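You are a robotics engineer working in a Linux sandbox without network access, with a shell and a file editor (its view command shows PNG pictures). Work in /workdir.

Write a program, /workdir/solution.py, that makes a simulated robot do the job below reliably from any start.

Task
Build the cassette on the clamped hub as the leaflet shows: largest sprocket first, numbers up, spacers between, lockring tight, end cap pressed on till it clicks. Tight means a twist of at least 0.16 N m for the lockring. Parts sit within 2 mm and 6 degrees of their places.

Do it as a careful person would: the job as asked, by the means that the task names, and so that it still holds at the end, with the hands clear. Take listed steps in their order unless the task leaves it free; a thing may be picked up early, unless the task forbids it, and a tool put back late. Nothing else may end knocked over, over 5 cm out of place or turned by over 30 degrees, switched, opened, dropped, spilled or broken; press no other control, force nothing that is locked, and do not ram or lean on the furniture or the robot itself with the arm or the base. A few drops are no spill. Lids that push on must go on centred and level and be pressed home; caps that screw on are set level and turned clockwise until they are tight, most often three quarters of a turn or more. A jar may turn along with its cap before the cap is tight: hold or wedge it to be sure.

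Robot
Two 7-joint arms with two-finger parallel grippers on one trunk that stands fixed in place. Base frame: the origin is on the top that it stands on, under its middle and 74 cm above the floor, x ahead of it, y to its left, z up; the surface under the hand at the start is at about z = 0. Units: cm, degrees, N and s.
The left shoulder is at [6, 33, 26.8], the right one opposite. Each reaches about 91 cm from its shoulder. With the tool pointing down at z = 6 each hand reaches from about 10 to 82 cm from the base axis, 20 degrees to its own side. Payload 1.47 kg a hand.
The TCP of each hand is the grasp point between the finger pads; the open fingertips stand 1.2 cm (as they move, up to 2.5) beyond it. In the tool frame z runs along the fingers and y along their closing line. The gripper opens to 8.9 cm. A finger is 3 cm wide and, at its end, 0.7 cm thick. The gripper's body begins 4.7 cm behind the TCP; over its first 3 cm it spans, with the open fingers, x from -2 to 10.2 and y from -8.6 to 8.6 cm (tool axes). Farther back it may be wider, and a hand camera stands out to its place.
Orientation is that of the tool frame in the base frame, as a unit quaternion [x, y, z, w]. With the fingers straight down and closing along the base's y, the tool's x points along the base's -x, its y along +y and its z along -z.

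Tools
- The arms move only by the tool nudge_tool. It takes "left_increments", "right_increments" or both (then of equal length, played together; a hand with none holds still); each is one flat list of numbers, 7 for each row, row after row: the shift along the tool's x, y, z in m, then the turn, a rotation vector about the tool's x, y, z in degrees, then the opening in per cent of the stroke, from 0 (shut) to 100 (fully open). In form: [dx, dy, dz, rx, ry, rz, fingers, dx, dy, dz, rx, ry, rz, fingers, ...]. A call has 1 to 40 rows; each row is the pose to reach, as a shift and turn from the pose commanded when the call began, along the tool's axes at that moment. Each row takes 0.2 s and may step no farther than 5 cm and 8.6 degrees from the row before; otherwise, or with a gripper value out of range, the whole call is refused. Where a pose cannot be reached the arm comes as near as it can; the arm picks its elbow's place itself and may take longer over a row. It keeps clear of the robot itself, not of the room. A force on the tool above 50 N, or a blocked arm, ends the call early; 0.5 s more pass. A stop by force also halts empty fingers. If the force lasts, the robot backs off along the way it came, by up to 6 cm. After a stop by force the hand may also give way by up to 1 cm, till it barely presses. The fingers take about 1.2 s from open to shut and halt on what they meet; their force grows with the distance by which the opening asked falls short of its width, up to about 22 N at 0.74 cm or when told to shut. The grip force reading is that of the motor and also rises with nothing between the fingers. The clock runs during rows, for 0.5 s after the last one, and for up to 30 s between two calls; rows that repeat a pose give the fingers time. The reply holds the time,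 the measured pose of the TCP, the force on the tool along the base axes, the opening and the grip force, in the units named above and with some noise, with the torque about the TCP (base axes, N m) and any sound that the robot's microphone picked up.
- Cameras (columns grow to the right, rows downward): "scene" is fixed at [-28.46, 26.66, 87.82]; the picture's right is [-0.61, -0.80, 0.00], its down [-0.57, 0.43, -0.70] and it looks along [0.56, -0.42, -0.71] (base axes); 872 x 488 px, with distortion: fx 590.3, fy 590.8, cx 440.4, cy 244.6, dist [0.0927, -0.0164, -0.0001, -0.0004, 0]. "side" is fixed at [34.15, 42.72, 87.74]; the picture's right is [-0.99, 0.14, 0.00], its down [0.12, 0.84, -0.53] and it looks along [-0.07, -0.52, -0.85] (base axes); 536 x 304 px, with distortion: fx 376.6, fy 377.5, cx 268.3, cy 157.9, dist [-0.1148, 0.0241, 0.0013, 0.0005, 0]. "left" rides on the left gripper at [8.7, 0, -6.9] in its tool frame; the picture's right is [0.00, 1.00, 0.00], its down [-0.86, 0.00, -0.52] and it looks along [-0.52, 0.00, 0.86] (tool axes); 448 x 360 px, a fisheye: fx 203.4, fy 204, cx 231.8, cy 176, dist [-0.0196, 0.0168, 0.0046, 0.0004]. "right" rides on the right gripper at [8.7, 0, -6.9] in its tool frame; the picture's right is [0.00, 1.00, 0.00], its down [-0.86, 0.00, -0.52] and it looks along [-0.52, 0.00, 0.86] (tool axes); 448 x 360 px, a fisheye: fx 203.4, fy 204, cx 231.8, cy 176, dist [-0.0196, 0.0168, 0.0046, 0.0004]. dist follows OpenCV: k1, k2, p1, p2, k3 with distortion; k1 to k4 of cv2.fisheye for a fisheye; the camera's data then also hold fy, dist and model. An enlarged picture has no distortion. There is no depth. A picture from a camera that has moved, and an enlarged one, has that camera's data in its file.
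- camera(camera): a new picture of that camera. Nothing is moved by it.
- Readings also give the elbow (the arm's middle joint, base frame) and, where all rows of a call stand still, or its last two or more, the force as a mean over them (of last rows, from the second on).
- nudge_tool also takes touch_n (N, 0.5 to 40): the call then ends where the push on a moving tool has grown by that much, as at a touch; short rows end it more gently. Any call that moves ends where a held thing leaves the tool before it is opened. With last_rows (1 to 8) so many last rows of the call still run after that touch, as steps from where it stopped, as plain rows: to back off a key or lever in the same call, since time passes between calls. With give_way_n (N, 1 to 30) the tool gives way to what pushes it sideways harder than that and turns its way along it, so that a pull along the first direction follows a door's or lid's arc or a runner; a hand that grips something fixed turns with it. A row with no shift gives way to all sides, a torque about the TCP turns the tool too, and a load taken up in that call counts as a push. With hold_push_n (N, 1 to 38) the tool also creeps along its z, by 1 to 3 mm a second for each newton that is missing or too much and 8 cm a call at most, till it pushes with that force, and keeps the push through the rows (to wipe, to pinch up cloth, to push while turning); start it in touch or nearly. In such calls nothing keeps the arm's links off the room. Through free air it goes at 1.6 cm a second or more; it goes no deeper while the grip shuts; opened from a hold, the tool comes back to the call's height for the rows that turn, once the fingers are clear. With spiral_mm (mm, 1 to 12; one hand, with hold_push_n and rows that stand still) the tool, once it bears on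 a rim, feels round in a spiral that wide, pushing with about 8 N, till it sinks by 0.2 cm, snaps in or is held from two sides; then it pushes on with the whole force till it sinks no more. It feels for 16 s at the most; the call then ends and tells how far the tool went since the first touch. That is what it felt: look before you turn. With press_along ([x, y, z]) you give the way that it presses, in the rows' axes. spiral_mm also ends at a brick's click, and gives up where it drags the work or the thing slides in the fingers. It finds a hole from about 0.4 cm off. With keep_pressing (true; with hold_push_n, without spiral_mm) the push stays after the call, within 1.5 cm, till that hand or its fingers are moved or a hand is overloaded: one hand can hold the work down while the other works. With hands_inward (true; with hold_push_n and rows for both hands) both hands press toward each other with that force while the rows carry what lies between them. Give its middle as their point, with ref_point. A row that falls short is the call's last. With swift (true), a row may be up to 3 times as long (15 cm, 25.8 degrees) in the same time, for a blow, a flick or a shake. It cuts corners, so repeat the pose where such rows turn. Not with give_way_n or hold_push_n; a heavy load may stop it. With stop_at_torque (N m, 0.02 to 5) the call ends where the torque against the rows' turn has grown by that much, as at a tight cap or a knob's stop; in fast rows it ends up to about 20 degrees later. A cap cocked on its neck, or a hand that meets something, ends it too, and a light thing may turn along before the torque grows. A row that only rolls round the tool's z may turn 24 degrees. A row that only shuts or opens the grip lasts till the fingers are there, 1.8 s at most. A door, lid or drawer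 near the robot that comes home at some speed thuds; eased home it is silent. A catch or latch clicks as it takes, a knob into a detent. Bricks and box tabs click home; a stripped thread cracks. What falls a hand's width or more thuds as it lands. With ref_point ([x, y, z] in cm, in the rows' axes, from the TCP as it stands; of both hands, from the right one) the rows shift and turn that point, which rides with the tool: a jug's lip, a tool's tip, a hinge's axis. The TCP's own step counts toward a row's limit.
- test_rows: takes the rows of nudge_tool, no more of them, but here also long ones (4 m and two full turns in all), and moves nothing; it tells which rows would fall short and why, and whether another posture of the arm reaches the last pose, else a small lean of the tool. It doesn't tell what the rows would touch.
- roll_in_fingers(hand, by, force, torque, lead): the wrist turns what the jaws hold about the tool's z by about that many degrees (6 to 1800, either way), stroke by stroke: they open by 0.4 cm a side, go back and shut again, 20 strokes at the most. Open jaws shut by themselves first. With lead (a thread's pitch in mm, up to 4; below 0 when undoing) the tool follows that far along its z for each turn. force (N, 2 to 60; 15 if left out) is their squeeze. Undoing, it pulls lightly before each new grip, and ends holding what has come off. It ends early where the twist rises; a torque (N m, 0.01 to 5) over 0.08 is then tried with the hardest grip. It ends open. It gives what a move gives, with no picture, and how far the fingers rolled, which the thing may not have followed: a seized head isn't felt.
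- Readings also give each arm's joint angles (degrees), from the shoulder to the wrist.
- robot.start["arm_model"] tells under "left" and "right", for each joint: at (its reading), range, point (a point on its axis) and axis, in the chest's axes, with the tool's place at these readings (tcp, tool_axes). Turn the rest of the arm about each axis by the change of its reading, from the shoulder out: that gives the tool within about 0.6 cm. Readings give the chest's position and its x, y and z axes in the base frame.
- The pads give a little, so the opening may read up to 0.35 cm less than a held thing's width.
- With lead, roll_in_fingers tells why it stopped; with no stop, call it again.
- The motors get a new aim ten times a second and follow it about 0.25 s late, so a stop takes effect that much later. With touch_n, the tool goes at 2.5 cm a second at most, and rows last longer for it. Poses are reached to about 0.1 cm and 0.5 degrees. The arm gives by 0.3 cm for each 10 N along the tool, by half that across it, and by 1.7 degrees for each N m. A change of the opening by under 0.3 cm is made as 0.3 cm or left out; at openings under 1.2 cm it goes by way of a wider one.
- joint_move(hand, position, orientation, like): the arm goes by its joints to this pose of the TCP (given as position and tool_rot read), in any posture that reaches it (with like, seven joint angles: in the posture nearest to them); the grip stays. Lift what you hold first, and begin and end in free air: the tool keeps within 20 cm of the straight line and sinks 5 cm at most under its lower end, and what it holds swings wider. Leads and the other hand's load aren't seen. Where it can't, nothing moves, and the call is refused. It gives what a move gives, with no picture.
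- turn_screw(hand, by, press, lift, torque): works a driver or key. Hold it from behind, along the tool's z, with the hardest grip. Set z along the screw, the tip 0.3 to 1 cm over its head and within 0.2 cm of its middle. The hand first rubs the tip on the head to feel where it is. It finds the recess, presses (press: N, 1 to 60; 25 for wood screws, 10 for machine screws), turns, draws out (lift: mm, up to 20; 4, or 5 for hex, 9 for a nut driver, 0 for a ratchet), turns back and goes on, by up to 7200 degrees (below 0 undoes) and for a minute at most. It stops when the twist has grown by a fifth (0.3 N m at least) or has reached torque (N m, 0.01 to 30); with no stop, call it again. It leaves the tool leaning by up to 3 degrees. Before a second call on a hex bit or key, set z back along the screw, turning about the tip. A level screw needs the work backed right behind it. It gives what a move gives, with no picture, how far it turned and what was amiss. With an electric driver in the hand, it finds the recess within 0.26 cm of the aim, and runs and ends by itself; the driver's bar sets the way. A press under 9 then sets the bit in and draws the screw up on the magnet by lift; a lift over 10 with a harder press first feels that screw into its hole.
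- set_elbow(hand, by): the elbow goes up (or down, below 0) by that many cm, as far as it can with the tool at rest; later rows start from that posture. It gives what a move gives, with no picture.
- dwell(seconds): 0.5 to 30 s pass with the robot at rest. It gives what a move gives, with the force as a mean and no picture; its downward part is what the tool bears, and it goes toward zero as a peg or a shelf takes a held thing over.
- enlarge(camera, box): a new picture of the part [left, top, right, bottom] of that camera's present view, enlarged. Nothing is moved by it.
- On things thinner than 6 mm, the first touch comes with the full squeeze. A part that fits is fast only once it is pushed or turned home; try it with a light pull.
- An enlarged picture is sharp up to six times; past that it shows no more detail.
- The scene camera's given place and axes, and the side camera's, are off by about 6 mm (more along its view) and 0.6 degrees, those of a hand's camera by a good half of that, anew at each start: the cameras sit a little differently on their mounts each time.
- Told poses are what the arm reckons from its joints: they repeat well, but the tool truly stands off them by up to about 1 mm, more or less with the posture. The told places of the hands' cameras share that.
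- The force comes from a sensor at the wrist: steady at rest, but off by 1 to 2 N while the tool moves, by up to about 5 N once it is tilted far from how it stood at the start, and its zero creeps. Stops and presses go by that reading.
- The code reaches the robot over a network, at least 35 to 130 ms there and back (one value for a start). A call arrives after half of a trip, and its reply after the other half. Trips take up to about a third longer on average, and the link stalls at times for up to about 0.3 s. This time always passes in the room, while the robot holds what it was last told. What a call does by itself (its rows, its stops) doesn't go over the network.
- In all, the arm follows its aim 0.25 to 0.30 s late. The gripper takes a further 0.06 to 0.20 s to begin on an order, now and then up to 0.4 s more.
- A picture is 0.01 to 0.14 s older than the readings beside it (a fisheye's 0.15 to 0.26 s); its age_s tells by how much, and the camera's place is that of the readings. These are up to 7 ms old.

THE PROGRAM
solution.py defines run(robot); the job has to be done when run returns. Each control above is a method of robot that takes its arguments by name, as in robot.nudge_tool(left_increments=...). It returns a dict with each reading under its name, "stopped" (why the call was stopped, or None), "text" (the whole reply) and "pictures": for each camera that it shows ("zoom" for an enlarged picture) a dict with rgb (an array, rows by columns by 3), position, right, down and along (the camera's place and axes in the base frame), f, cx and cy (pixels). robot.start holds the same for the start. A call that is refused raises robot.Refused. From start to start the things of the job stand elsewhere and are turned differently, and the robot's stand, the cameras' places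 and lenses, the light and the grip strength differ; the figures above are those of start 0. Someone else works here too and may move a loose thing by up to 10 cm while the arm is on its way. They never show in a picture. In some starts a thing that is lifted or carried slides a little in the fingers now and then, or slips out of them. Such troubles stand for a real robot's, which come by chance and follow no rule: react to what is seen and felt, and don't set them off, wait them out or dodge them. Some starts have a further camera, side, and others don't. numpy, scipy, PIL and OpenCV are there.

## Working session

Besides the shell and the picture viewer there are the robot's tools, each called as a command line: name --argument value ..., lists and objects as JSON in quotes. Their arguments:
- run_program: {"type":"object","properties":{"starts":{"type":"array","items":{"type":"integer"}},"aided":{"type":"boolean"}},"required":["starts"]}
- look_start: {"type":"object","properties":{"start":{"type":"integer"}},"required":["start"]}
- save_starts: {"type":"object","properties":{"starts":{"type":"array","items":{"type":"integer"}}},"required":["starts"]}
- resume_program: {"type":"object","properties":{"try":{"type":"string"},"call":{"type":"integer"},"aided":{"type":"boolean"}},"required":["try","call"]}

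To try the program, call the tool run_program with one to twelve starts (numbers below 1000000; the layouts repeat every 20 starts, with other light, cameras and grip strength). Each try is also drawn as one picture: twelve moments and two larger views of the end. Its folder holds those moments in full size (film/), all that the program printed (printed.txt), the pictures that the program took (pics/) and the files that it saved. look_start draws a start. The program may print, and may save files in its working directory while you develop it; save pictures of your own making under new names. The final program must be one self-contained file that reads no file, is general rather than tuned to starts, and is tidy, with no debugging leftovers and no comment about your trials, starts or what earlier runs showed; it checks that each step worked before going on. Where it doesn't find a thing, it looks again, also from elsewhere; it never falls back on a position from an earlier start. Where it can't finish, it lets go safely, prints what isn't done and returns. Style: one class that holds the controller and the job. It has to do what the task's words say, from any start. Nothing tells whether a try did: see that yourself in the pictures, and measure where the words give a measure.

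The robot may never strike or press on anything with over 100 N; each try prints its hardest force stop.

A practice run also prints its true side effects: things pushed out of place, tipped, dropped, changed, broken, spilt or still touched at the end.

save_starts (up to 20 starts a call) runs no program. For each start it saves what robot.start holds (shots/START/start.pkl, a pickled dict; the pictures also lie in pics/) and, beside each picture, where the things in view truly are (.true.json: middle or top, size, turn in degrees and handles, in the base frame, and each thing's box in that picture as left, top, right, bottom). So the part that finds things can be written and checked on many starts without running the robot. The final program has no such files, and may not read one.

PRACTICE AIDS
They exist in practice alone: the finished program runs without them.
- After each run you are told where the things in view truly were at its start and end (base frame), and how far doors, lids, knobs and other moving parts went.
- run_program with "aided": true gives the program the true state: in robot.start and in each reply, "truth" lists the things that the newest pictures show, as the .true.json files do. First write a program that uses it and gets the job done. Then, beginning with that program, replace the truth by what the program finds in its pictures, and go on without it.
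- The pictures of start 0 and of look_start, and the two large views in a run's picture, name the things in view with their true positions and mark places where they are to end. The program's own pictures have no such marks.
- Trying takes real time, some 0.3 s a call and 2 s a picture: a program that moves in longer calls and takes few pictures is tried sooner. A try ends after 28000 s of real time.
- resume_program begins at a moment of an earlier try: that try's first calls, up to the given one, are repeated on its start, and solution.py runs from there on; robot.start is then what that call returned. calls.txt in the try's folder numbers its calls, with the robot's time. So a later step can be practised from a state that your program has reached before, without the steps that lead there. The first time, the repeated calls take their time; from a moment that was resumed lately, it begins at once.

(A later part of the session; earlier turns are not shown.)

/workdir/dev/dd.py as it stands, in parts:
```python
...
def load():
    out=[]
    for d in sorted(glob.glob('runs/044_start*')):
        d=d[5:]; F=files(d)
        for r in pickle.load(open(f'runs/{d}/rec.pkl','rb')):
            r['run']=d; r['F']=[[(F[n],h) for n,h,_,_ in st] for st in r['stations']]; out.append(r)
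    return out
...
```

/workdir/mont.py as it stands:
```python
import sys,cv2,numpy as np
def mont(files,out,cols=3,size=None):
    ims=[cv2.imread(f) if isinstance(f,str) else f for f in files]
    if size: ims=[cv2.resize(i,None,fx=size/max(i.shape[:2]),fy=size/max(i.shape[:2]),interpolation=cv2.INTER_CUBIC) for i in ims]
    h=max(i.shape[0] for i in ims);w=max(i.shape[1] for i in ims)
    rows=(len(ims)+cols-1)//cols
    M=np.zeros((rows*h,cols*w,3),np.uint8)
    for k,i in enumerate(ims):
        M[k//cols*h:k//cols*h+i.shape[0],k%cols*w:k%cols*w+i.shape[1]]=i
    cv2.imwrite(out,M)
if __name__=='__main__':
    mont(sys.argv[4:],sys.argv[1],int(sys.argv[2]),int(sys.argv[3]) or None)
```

View /workdir/v/c.png

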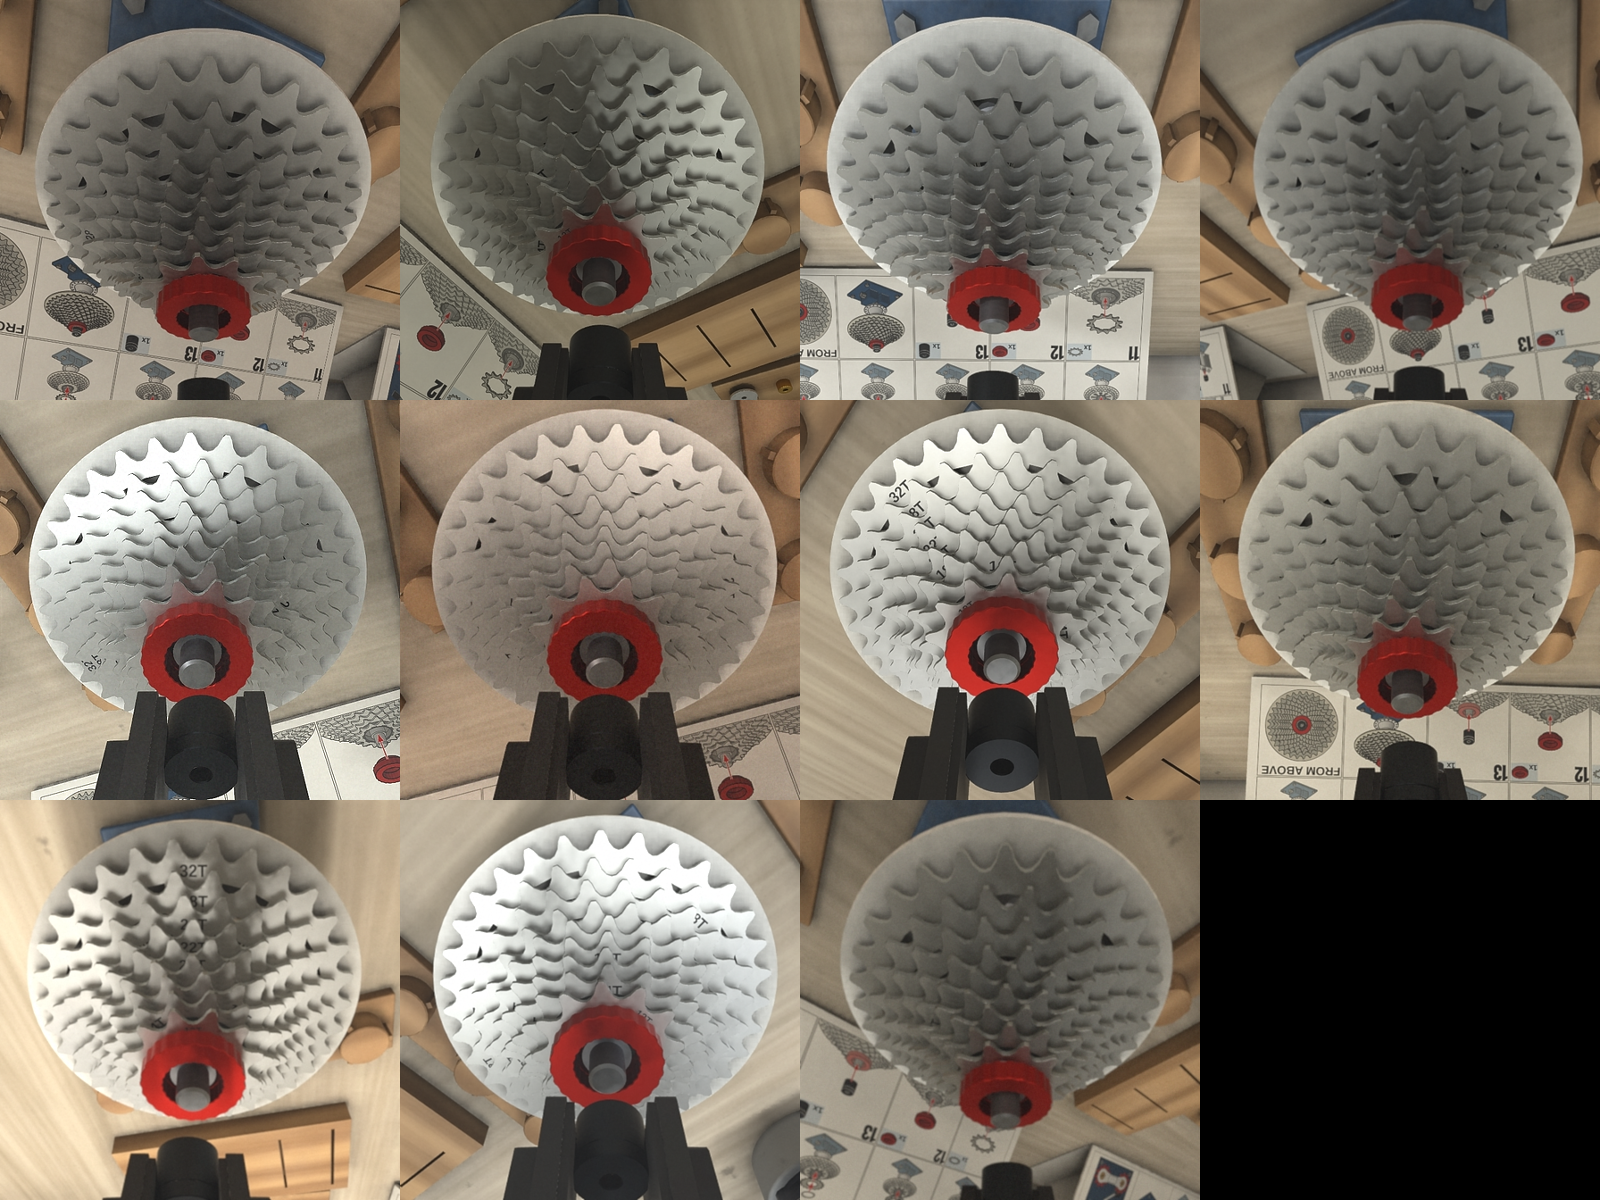

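View /workdir/runs/056_start323/film.png

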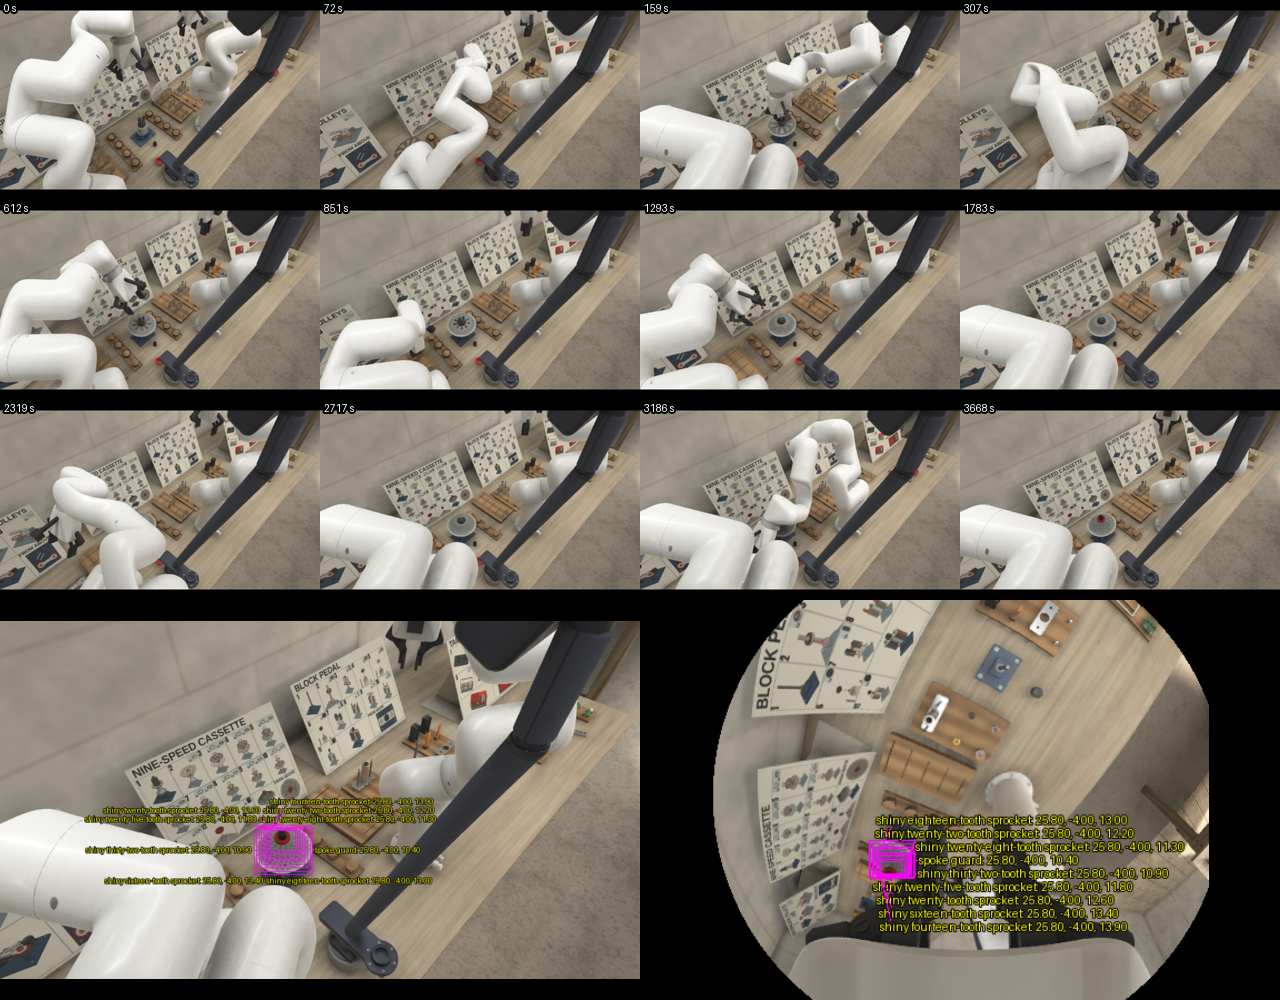

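View /workdir/runs/056_start316/film.png

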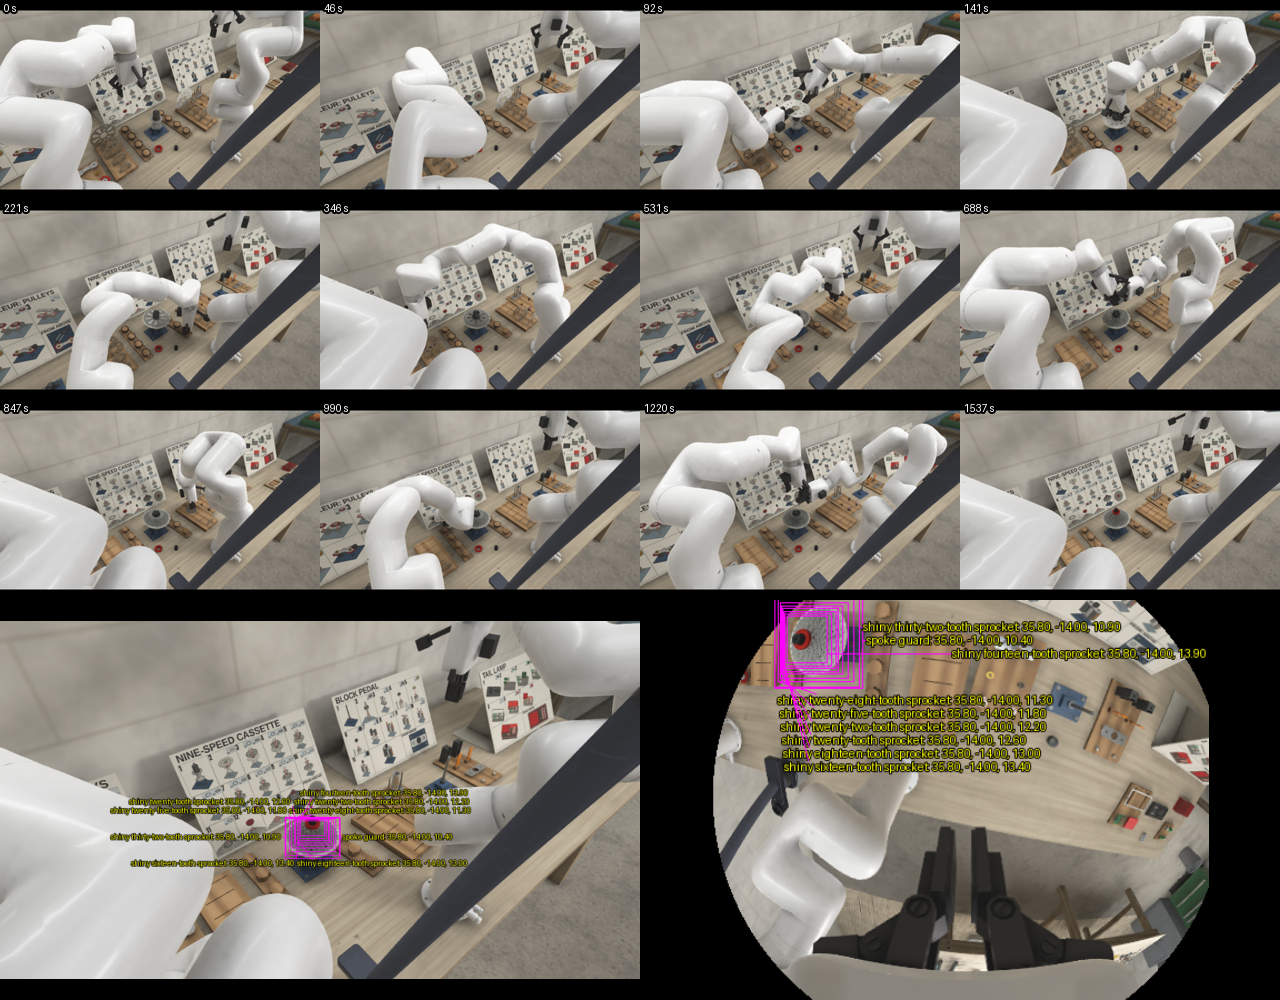

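```bash
cd /workdir; cat > dev/tl.py <<'E'
import sys,glob,os
d=sys.argv[1];a,b=float(sys.argv[2]),float(sys.argv[3])
calls=[l.split() for l in open(d+'/calls.txt') if l[0].isdigit()]
pics=sorted(glob.glob(d+'/pics/*_zoom.png'),key=lambda p:int(os.path.basename(p).split('_')[0]))
en=[(int(c[0]),float(c[1])) for c in calls if c[3]=='enlarge']
sel=[(n,t,p) for (n,t),p in zip(en,pics) if a<=t<=b]
print(len(en),len(pics),' '.join(f'{n}:{t:.0f}' for n,t,p in sel),file=sys.stderr)
print(' '.join(p for n,t,p in sel))
E
python3 mont.py v/b.png 8 200 $(python3 dev/tl.py runs/056_start316 660 1150); python3 mont.py v/c.png 10 160 $(python3 dev/tl.py runs/056_start323 290 760)
```

```text
139 139 467:664 478:679 497:709 499:711 506:722 507:722 509:725 510:725 529:754 541:768 542:769 547:775 548:775 553:781 567:803 569:805 571:806 575:824 583:839 598:862 600:864 602:865 606:881 614:894 630:918 632:920 634:921 640:939 642:940 644:942 650:961 652:963 654:965 658:980 664:990 675:1006 695:1037 697:1040 704:1050 705:1050 707:1053 708:1053 726:1078 738:1093 739:1094 744:1100 745:1100 750:1106 767:1126 769:1129 775:1138 776:1138 778:1141 779:1141
460 460 222:292 251:374 253:376 255:378 259:398 263:402 267:406 271:410 276:415 280:422 285:427 293:439 301:449 303:451 305:452 311:474 313:476 315:478 321:500 323:501 325:503 331:527 333:529 335:531 341:553 343:554 345:556 351:585 353:587 355:588 361:616 363:618 365:620 373:647 375:648 377:650 383:671 385:672 387:674 394:695 396:697 398:698 402:716 406:720 410:724 414:728 418:732 422:738 426:742 430:748 434:752 439:760
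```

View /workdir/v/b.png

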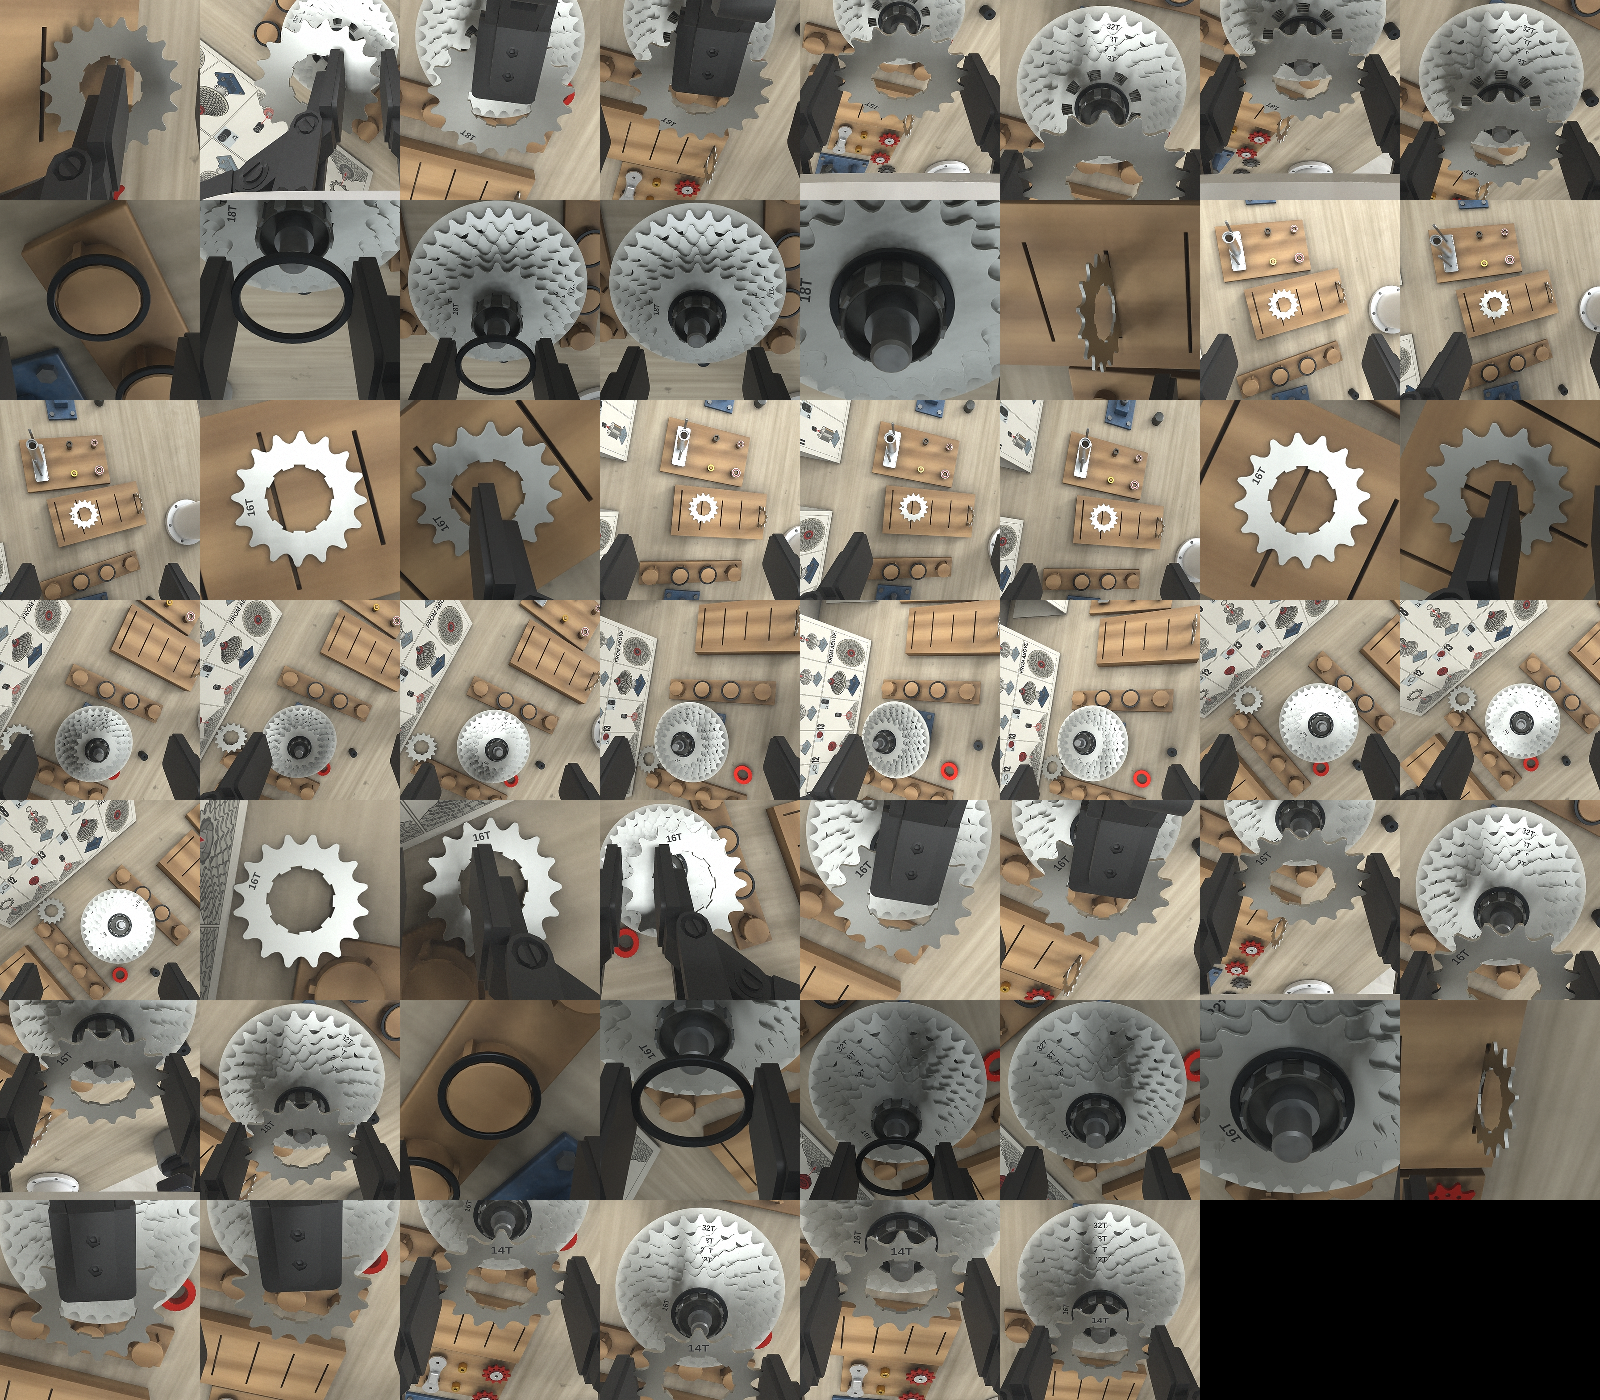

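View /workdir/v/c.png

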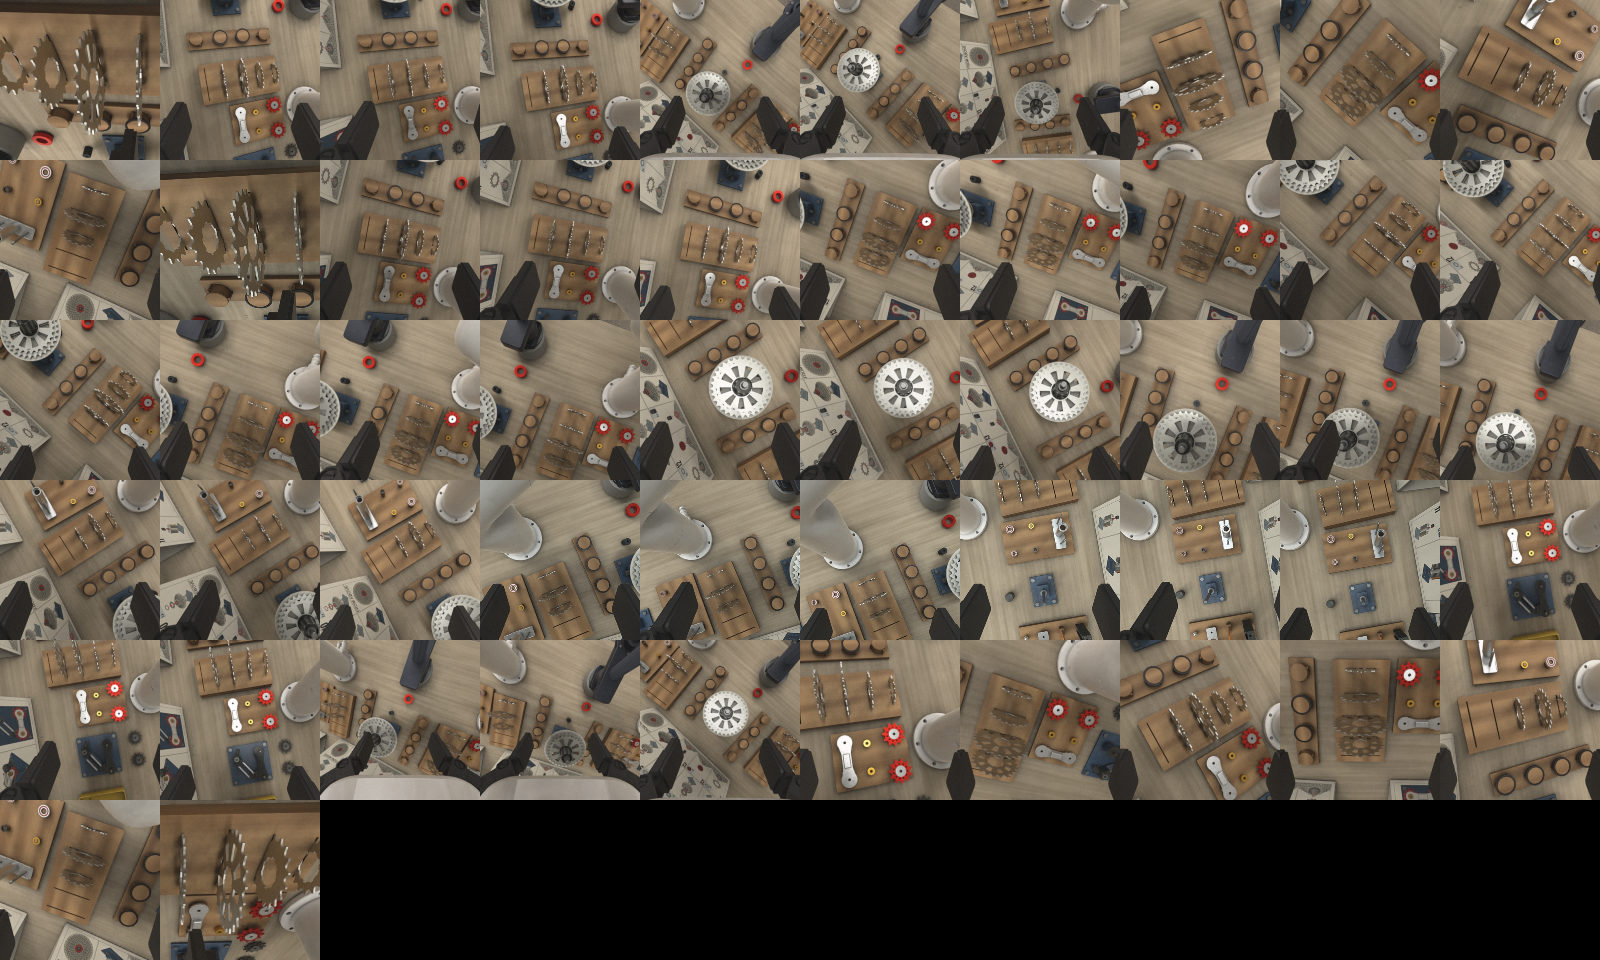

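```bash
cd /workdir && cat src/p8_survey.py src/p8b_astray.py; sed -n '/def standing_plate/,/^    def [a-z_]*(self/p' src/p7_find.py
```

```text
    # ------------------------------------------------------------------ survey

    def find_hub(self):
        """Looks over the bench with both hands and checks the likeliest places of the hub from close by."""
        for x, y in ((27, 12), (33, 5)):
            for hand, eye in zip(HANDS, np.array([(x, y, 47.0), (x, -y, 47.0)])):
                self.park(OTHER[hand])
                self.look(hand, eye, level(eye, 0))
                self.wide.append(self.wide_snap(hand, level(eye, 0), 60))
            for guess in self.hub_guesses(self.wide)[:3]:
                self.look("right", level(guess, 34), guess)
                seen = self.bare_hub(self.snap("right", level(guess, 12), 4.5), guess)
                if seen is not None:
                    self.hub = level(seen, 0)
                    self.boxes = self.room(self.hub, clutter=TALLEST)
                    return
        raise RuntimeError("the hub is not to be seen")

    def calibrate(self, hand):
        """Finds a camera's mount error and the hub's axis, from how hub and spacers look at two bearings."""
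        self.park(OTHER[hand])
        close, bearings = [], range(0, 360, 20)
        for _ in range(5):
            bearing = self.look(hand, level(self.hub, 34), self.hub, bearings)
            bearings = range(bearing + 120, bearing + 241, 20)
            self.wide.append(self.wide_snap(hand, self.hub, 30))
            picture = self.snap(hand, level(self.hub, 12), 4.5)
            seen = self.bare_hub(picture, self.hub)
            if seen is not None:
                close.append((picture, self.project(picture, self.hub_model(seen, seen[2])[::12, 0])))
                self.phase = self.spline_phase(picture, seen, seen[2])
            if len(close) == 2:
                break
        else:
            raise RuntimeError("the hub does not show from above")
        rings, sightings = [], []
        for picture in self.wide:
            for ring in self.pegged_spacers(picture) if picture["hand"] == hand else []:
                n = next((n for n, known in enumerate(rings) if np.linalg.norm(ring - known) < 2), len(rings))
                rings += [ring] * (n == len(rings))
                sightings.append((picture, n, self.project(picture, ring)))

        def misses(v):
            mount, axis, places = v[:6], v[6:8], v[8:].reshape(-1, 2)
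            far = [(self.project(p, level(places[n], PEG_TOP), mount) - at) * 350 / p["f"] for p, n, at in sightings]
            near = [(self.project(p, self.hub_model(axis)[::12, 0], mount) - at) * 730 / p["f"] for p, at in close]
            return np.r_[np.ravel(far), np.ravel(near), mount[:3] / 0.5, mount[3:] / 0.4]

        guess = np.r_[np.zeros(6), self.hub[:2], np.reshape(rings, (-1, 3))[:, :2].ravel()]
        found = least_squares(misses, guess, loss="soft_l1").x
        self.mount[hand], self.axis[hand] = found[:6], level(found[6:8], 0)
        self.spacers = [level(xy, PEG_TOP) for xy in found[8:].reshape(-1, 2)]
        self.log('calib', hand, found[:8], self.phase, len(rings), len(sightings))  #DBG

    def rack_contents(self, middle, yaw, wanted):
        """Looks at a rack from two sides; gives its slots and how much speaks for each wanted plate in each slot."""
        pictures = [self.overview(level(middle + heading(yaw) * ahead, 38), middle + 2 * UP, 15) for ahead in (9, -13)]
        spots = grid(0.4, 0.1).reshape(-1, 1, 1, 3)

        def evidence(k, foot, axes):
            p = foot - axes[:, 0] * PLATES[k][1]
            return sum(self.support(picture, self.showing(picture, k, p, axes)[::2] @ axes.T + p + spots, EITHER).max()
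                       ** 0.5 for picture in pictures)

        readings = [self.slots(picture, middle, yaw) for picture in pictures]
        readings += [[(foot - 0.7 * axes[:, 2], axes) for foot, axes in slots] for slots in readings]
        scores = [np.array([[evidence(k, *slot) for k in wanted] for slot in slots]) for slots in readings]
        self.log('contents', np.array([score.max(1).sum() for score in scores]))  #DBG
        return max(((slots, score, score.max(1).sum()) for slots, score in zip(readings, scores)), key=share_of)

    def find_racked(self, wide):
        """Tells which plate stands where, in racks that are where wide pictures show them or where they last were."""
        wanted = [k for k in range(len(PLATES)) if k not in self.stacked]
        slots, scores = [], []
        guesses = [(p, yaw) for p, yaw in self.rack_guesses(wide) if np.linalg.norm(p - self.hub) > 15]
        for side in (1, -1):
            places = [(p, yaw) for p, yaw in guesses if (p - self.hub)[1] * side > 0][:1]
            if side in self.racks and not any(np.linalg.norm(p - self.racks[side][0]) < 2 for p, _ in places):
                places.append(self.racks[side])
            if places:
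                stands, score, _ = max((self.rack_contents(*place, wanted) for place in places), key=share_of)
                self.racks[side] = level(stands[2][0], RACK_TOP), bearing_of(-stands[2][1][:, 2])
                slots += stands
                scores += list(score)
        rows, columns = linear_sum_assignment(np.reshape(scores, (-1, len(wanted))), maximize=True)
        self.racked = {wanted[c]: (slots[r][0] - slots[r][1][:, 0] * PLATES[wanted[c]][1], slots[r][1])
                       for r, c in zip(rows, columns)}
        self.log('racked', [wanted[c] for c in columns], np.array([scores[r][c] for r, c in zip(rows, columns)], float))  #DBG

    def survey(self):
        self.wide = []
        for hand in HANDS:
            self.grip(hand, STROKE)
        self.find_hub()
        for hand in HANDS[::-1]:
            self.calibrate(hand)
        self.hub = (self.axis["left"] + self.axis["right"]) / 2
        self.find_racked(self.wide)
        self.boxes = self.room(self.hub)

    def viewpoints(self):
        """Pictures of the bench round the hub from one place after another, beginning with another one each time."""
        places = np.array([(-10, 0, 40), (-4, 12, 40), (-4, -12, 40), (-14, 8, 32), (-14, -8, 32), (4, 0, 42)])
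        for place in np.roll(places, -self.searches, 0):
            self.searches += 1
            try:
                picture = self.overview(self.hub + place, self.hub + place * [1, 1, 0] / 2, 28)
            except RuntimeError:
                continue
            yield picture

    # ------------------------------------------------------------------ finding dropped parts

    def search(self, height):
        """Pictures in threes for depth: first of the place where a part went missing, then of the whole bench."""
        missed = self.hub if self.missed is None else self.missed
        bench = [self.hub + (x, y, 0) for x in (5, -10) for y in (-20, 0, 20)]
        bench.sort(key=lambda place: np.linalg.norm(place - missed))
        bench += [self.hub + (0, y, 0) for y in (-45, 42)] * (self.attempt > 1)
        for place, aside in [(missed, (7, 0)), (missed, (-12, 0))] + [(place, (0, 0)) for place in bench]:
            eye, target = level(place[:2] + aside, height), level(place, 3)
            poses = [self.camera_pose(eye, target, b) for b in range(0, 360, 20)]
            steps = np.array([ORIGIN, *CAMERA_AXES.T[:2]]) * height / 8
            tracks = [[(p + axes @ step, axes) for step in steps] for p, axes in poses]
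            try:
                hand, n = self.send(tracks, STROKE)
            except RuntimeError:
                continue
            pictures = []
            for pose in tracks[n]:
                self.glide(hand, [pose], rest=2)
                pictures.append(self.wide_snap(hand, target, height / 2))
            yield pictures

    def relief(self, pictures):
        """The height of what each edge pixel of the first picture shows, from how it shifts in the others."""
        details = [np.tanh((p["tone"] - cv2.GaussianBlur(p["tone"], (0, 0), 2.5)) / 0.1) for p in pictures]
        pixels, heights = np.indices(details[0].shape[1::-1]).T, np.arange(-1, 17, 0.25)
        misses = []
        for z in heights:
            points = self.on_level(pictures[0], pixels, z)
            miss = sum(np.abs(sample(detail, self.project(picture, points)) - details[0]).sum(2)
                       for picture, detail in zip(pictures[1:], details[1:]))
            misses.append(cv2.GaussianBlur(miss, (0, 0), 1.5))
        sure = np.median(misses, 0) - np.min(misses, 0) > 1.0
        return np.where(sure, heights[np.argmin(misses, 0)], np.nan).astype(np.float32)

    def hoops(self, pictures, outer, inner):
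        """Middles and axes of the likeliest flat parts with edges at two radii, from circles through edge points."""
        relief = self.relief(pictures)
        rows, columns = np.nonzero(np.isfinite(relief))
        self.cloud = self.on_level(pictures[0], np.c_[columns, rows], relief[rows, columns])
        points = self.rng.permutation(self.cloud)[:3000]
        i, j = np.nonzero(np.abs(cdist(points, points) / outer - 1.55) < 0.5)
        a, b = points[j] - points[i], points[np.roll(j, 1)] - points[i]
        normals = np.cross(a, b) + 1e-9
        spokes = np.cross((a ** 2).sum(1, keepdims=True) * b - (b ** 2).sum(1, keepdims=True) * a, normals)
        spokes /= 2 * (normals ** 2).sum(1, keepdims=True)
        fits = np.flatnonzero(np.abs(np.linalg.norm(spokes, axis=1) - outer) < 0.2)
        fits = self.rng.permutation(fits)[:40000]
        middles, spokes = (points[i] + spokes)[fits], unit(spokes[fits])
        normals = unit(normals[fits] * np.sign(normals[fits, 2:]))
        axes = np.stack([spokes, np.cross(normals, spokes), normals], 2)
        score = 0
        for radius, weight in ((outer, 1), (inner, 0.5), (outer + 1.2, -0.7)):
            edge = middles[:, None] + circle(ORIGIN, radius, 32)[:, 0] @ axes.transpose(0, 2, 1)
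            off = np.abs(sample(relief, self.project(pictures[0], edge)) - edge[..., 2])
            score += weight * np.nan_to_num(np.maximum(1 - off / 0.8, 0)).mean(1)
        for _ in range(22):
            best = score.argmax()
            yield middles[best], axes[best]
            score[np.linalg.norm(middles - middles[best], axis=1) < 1] = -1

    def snags(self, tracks, opening, middle, axes, radius):
        """For each way to grasp a part, how much else was last seen where the open hand would be."""
        local = (self.cloud - middle) @ axes
        others = self.cloud[(np.abs(local[:, 2]) > 0.8) | (np.hypot(*local[:, :2].T) > radius + 0.3)]
        x, y, z = np.moveaxis([(others - p) @ tool for p, tool in (track[2] for track in tracks)], 2, 0)
        fingers = (np.abs(x) < 1.7) & (np.abs(np.abs(y) - opening / 2 - 0.35) < 0.65)
        knuckles = (np.abs(x) < 2.5) & (np.abs(y) < 5.5 + 0.36 * opening) & (z < -3.5)
        camera = (np.abs(x - 4) < 7.5) & (np.abs(y) < 2.5) & (z < -5.5)
        return np.minimum(((fingers | knuckles | camera) & (z < finger_reach(opening) - 0.3)).sum(1), 400)

    def send_tight(self, tracks, opening, extra):
        """Sends a hand to a loose part; if need be, the berth round leaflets and other kits is cut bit by bit."""
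        for ease in (0, 3, 6, 9):
            self.boxes = self.room(self.hub, ease=ease)
            self.log('ease', ease)  #DBG
            try:
                return self.send(tracks, opening, extra)
            except RuntimeError:
                continue
            finally:
                self.boxes = self.room(self.hub)
        raise RuntimeError("neither arm can get to the part")

    def number_shows(self, picture, k, middle, axes):
        """Whether a sprocket's near face bears its number: fine dark strokes near the rim, at the end of a spoke."""
        radius = max(PLATES[k][1] - 0.92, 1.93)
        angles = np.arange(20, 360, SPLINE_PITCH)[:, None] + np.degrees(np.linspace(-0.7, 0.7, 36) / radius)
        band = np.multiply.outer(radius + np.linspace(-0.1, 0.1, 5), heading(angles))
        tones = sample(picture["tone"], self.project(picture, middle + (band + UP * PLATE_THICK / 2) @ axes.T)) @ GREY
        ink = cv2.morphologyEx(np.nan_to_num(tones).reshape(-1, 36), cv2.MORPH_BLACKHAT, np.ones((1, 11), np.uint8))
        faintest_digit = ink[:, 8:29].reshape(5, 9, 3, 7).mean((0, 3)).min(1)
        self.log('number', k, faintest_digit.max() - np.median(faintest_digit))  #DBG
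        return faintest_digit.max() - np.median(faintest_digit) > 0.045

    def stray_plate(self, k):
        """The middle and axes of a plate that may lie or stand anywhere; both None if it is not found.

        Every third attempt settles for a doubtful sighting, which is then checked from close by.
        """
        found = [(None, None, 0.25 if self.attempt % 3 == 2 else 0.33)]
        for pictures in self.search(40):
            guesses = list(self.hoops(pictures, PLATES[k][1] - 0.3 * (k > 0), 1.8))
            for middle, axes in guesses + axle_poses(k, self.hub, LEVEL, 60, [17]):
                shape = plate_edges(k, self.eye(pictures[0], middle, axes))
                middle, axes, _ = self.locate(pictures[0], shape, middle, axes, EITHER, 0.5, 180, range(6), (3, 2))
                edges = shape @ axes.T + middle
                if edges[..., 2].min() > -0.8:
                    found.append((middle, axes, np.mean([self.agreement(picture, edges) for picture in pictures])))
            self.log('stray', k, *max(found[1:] or found, key=share_of)[::2])  #DBG
            if max(map(share_of, found)) > 0.33:
                break
        return max(found, key=share_of)[:2]

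    def stray_spacer(self):
        """The middle of the top and the axes of a spacer that is off its peg or askew on it; None if none is found."""
        for pictures in self.search(28):
            found = [(ORIGIN, LEVEL, 0)]
            for middle, axes in self.hoops(pictures, SPACER_RADIUS, SPACER_BORE):
                top, axes, _ = self.find_round(pictures[0], "spacer", middle, 0.3, axes, True)
                shapes = [round_edges("spacer", self.eye(p, top, axes)) @ axes.T + top for p in pictures]
                pegged = axes[2, 2] > 0.98 and abs(top[2] - PEG_TOP) < 0.5
                if not pegged and -0.3 < top[2] < 9 and abs(top[1] - self.hub[1]) < 29:
                    found.append((top, axes, np.mean([self.support(*pair, GREY) for pair in zip(pictures, shapes)])))
            top, axes, share = max(found, key=share_of)
            self.log('stray spacer', top, np.degrees(np.arccos(axes[2, 2])), share)  #DBG
            if share > 0.71:
                return top, axes
        return None
    def standing_plate(self, picture, k, middle, axes, half):
        """Finds a plate that stands within half cm of a pose: its middle, its axes and how well it fits."""
        def settle(start, tried):
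            shape = self.showing(picture, k, start, tried)
            start = self.locate(picture, shape @ tried.T, start, LEVEL, EITHER, half, free=(0, 1), reach=[3])[0]
            return self.locate(picture, shape, start, tried, EITHER, 0.1, 4, range(6), reach=(4, 2))

        side = np.cross(UP, axes[:, 2])
        found = max((settle(middle, turn(side, lean) @ axes) for lean in (-4, -2, 0, 2)), key=share_of)
        if found[2] < 0.6:
            rolled = [found[1] @ turn(UP, angle) for angle in range(0, 360, 3)]
            shapes = [self.showing(picture, k, found[0], a)[::2] @ a.T + found[0] for a in rolled]
            spots = (grid(0.3, 0.1) @ found[1].T).reshape(-1, 1, 1, 3)
            best = np.argmax([self.agreement(picture, shape + spots).max() for shape in shapes])
            found = max(found, settle(found[0], rolled[best]), key=share_of)
        self.log('standing', k, found[0], found[0] - middle, np.degrees(found[1][:, 2] - axes[:, 2]), np.degrees(found[1][:, 0] - axes[:, 0]), found[2])  #DBG
        return found

    def find_plate(self, picture, k, middle, axes, half, swing, pinched_by=None):
```

```bash
cd /workdir && cat dev/off.py; sed -n '/def snap/,/^    def wide/p' src/p5_pic.py; python3 - <<'E'
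import glob,os,json
d='runs/056_start323'
calls=[l.split() for l in open(d+'/calls.txt') if l[0].isdigit()]
pics=sorted(glob.glob(d+'/pics/*_zoom.png'),key=lambda p:int(os.path.basename(p).split('_')[0]))
en=[(int(c[0]),float(c[1])) for c in calls if c[3]=='enlarge']
out=[]
for (n,t),p in zip(en,pics):
    j=json.load(open(p[:-4]+'.json'))
    pos=j['position']
    if pos[2]<27 and abs(pos[1]+4)>14: print(n,t,os.path.basename(p),pos,j['f']); out.append(p)
open('/tmp/sight.txt','w').write(' '.join(out))
E
python3 mont.py v/b.png 6 266 $(cat /tmp/sight.txt)
```

```text
import sys,glob,json,pickle,time,os; sys.path.insert(0,'/workdir/dev'); sys.path.insert(0,'/workdir'); os.chdir('/workdir')
os.system('cat src/p*.py > dev/sol.py')
from sol import *
from true import TRUE
from mont import mont
np.set_printoptions(precision=2,suppress=True,linewidth=200)
class Fake:
    class Refused(Exception): pass
    def __init__(s,n): s.start=pickle.load(open(f'shots/{n%20}/start.pkl','rb'))
def ctl(n=0):
    c=CassetteBuilder(Fake(n)); c.log=lambda *a: print(*[np.round(i,2) if isinstance(i,(float,np.ndarray)) else i for i in a]); return c
def pic(f,hand='left'):
    j=json.load(open(f[:-4]+'.json')); j['rgb']=cv2.imread(f)[:,:,::-1].copy(); p=CassetteBuilder.develop(hand,j); p['rgb']=j['rgb']; p['file']=f; return p
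def files(d): return sorted(glob.glob(f'runs/{d}/pics/*_zoom.png'),key=lambda f:int(os.path.basename(f).split('_')[0]))
def draw(c,p,shapes,k=2,col=(0,255,0)):
    im=cv2.resize(p['rgb'][:,:,::-1],None,fx=k,fy=k,interpolation=cv2.INTER_CUBIC)
    for s in shapes:
        for a,b in (c.project(p,s)+.5)*k-.5:
            if np.isfinite([a,b]).all() and np.abs([a,b]).max()<1e4:
                a,b=a*.75+b*.25,a*.25+b*.75; cv2.line(im,tuple(int(v*16) for v in a),tuple(int(v*16) for v in b),col,1,cv2.LINE_AA,4)
    return im
def state(run,name):
    s=pickle.load(open(f'runs/{run}/{name}.pkl','rb')); c=ctl(0); c.robot.start=s.pop('first'); c.__dict__.update(s); c.reading=s['last']; return c
def why(c,hand,track,width,n=150):
    for m,(p,ax) in enumerate(track):
        q=c.rng.uniform([-120, -70, -120, 40, -170, 0, -170], [120, 90, 120, 170, 170, 150, 170],(n,7))
        q,ok=c.inverse(hand,p,ax,q,50); q=q[ok]
        q=q[np.minimum(q - JOINT_RANGE[:, 0], JOINT_RANGE[:, 1] - q).min(1)>13] if len(q) else q
        if not len(q): print('  ',m,'no ik'); continue
        g=c.clearance(hand,q,width,m>0,REST); b=g.argmax(); ce,r,link=c.balls(hand,q[b],width); k=(link>=2)&((link<8)|(m==0))
        bx=[]
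        for middle,axes,half in c.boxes:
            out=np.abs((ce[0,k]-middle)@axes)-half; bx.append((np.linalg.norm(np.maximum(out,0),axis=1)+np.minimum(out.max(1),0)-r[k]).min())
        print('  ',m,len(q),g[b].round(1),q[b].round(),'col',drum_gap(ce[:,link>=3],r[link>=3],COLUMNS).round(1),'drums',drum_gap(ce[:,k],r[k],c.drums()).round(1),'box',np.round(bx,1))

def at(d,t,n=1):
    """zoom pictures of a run taken at about time t"""
    T=[float(l.split()[1]) for l in open(f'runs/{d}/calls.txt') if 'enlarge' in l]; F=files(d)
    return [f for f,x in zip(F,T) if t-1.0<x<t+1.0]
    def snap(self, hand, target, radius):
        """An enlarged picture of everything within this radius of the target."""
        lens = self.robot.start["pictures"][hand]
        p, axes = self.pose(hand)
        local = ((target - p) @ axes - CAMERA_PLACE) @ CAMERA_AXES
        off_axis = np.arctan2(np.hypot(*local[:2]), local[2])
        half = np.clip(lens["f"] * np.arctan(radius / np.linalg.norm(local)), 37, 150)
        middle = [lens["cx"], lens["cy"]] + lens["f"] * off_axis * unit(local[:2] + 1e-9)
        middle = np.clip(middle, half, np.array(lens["rgb"].shape[1::-1]) - half - 1)
        box = [int(v) for v in np.r_[middle - half, middle + half]]
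        return self.develop(hand, self.robot.enlarge(camera=hand, box=box)["pictures"]["zoom"])

    def wide_snap(self, hand, target, radius):
198 263.1 231_zoom.png [10.06, 14.91, 15.38] 809.0
222 292.2 257_zoom.png [32.2, 35.8, 20.61] 561.5
293 439.0 399_zoom.png [31.95, 32.44, 23.01] 562.8
480 816.0 598_zoom.png [12.02, -18.67, 15.37] 808.0
543 901.2 663_zoom.png [35.94, 14.41, 15.31] 799.0
570 933.9 690_zoom.png [29.43, -19.88, 22.75] 636.4
615 997.4 738_zoom.png [40.92, -18.05, 15.34] 809.0
639 1024.0 762_zoom.png [27.48, 26.53, 23.18] 671.3
686 1084.3 810_zoom.png [25.02, -23.93, 15.36] 808.0
711 1113.3 836_zoom.png [43.89, -19.22, 21.15] 709.6
833 1327.2 961_zoom.png [43.88, -19.17, 21.18] 703.2
1125 1843.8 1259_zoom.png [43.91, -19.21, 21.15] 709.6
1269 2104.7 1406_zoom.png [43.87, -19.17, 21.13] 712.4
1413 2356.3 1552_zoom.png [35.82, -36.83, 21.53] 713.8
1559 2613.1 1700_zoom.png [35.02, -33.68, 22.44] 713.1
1608 2677.4 1749_zoom.png [21.78, -19.31, 15.63] 825.9
1635 2711.6 1796_zoom.png [43.85, -19.2, 20.31] 754.8
1757 2927.5 1920_zoom.png [44.0, -19.24, 20.3] 748.4
1902 3187.1 2067_zoom.png [22.42, 17.0, 21.95] 758.0
1957 3264.1 2122_zoom.png [16.4, 14.7, 15.61] 818.3
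```

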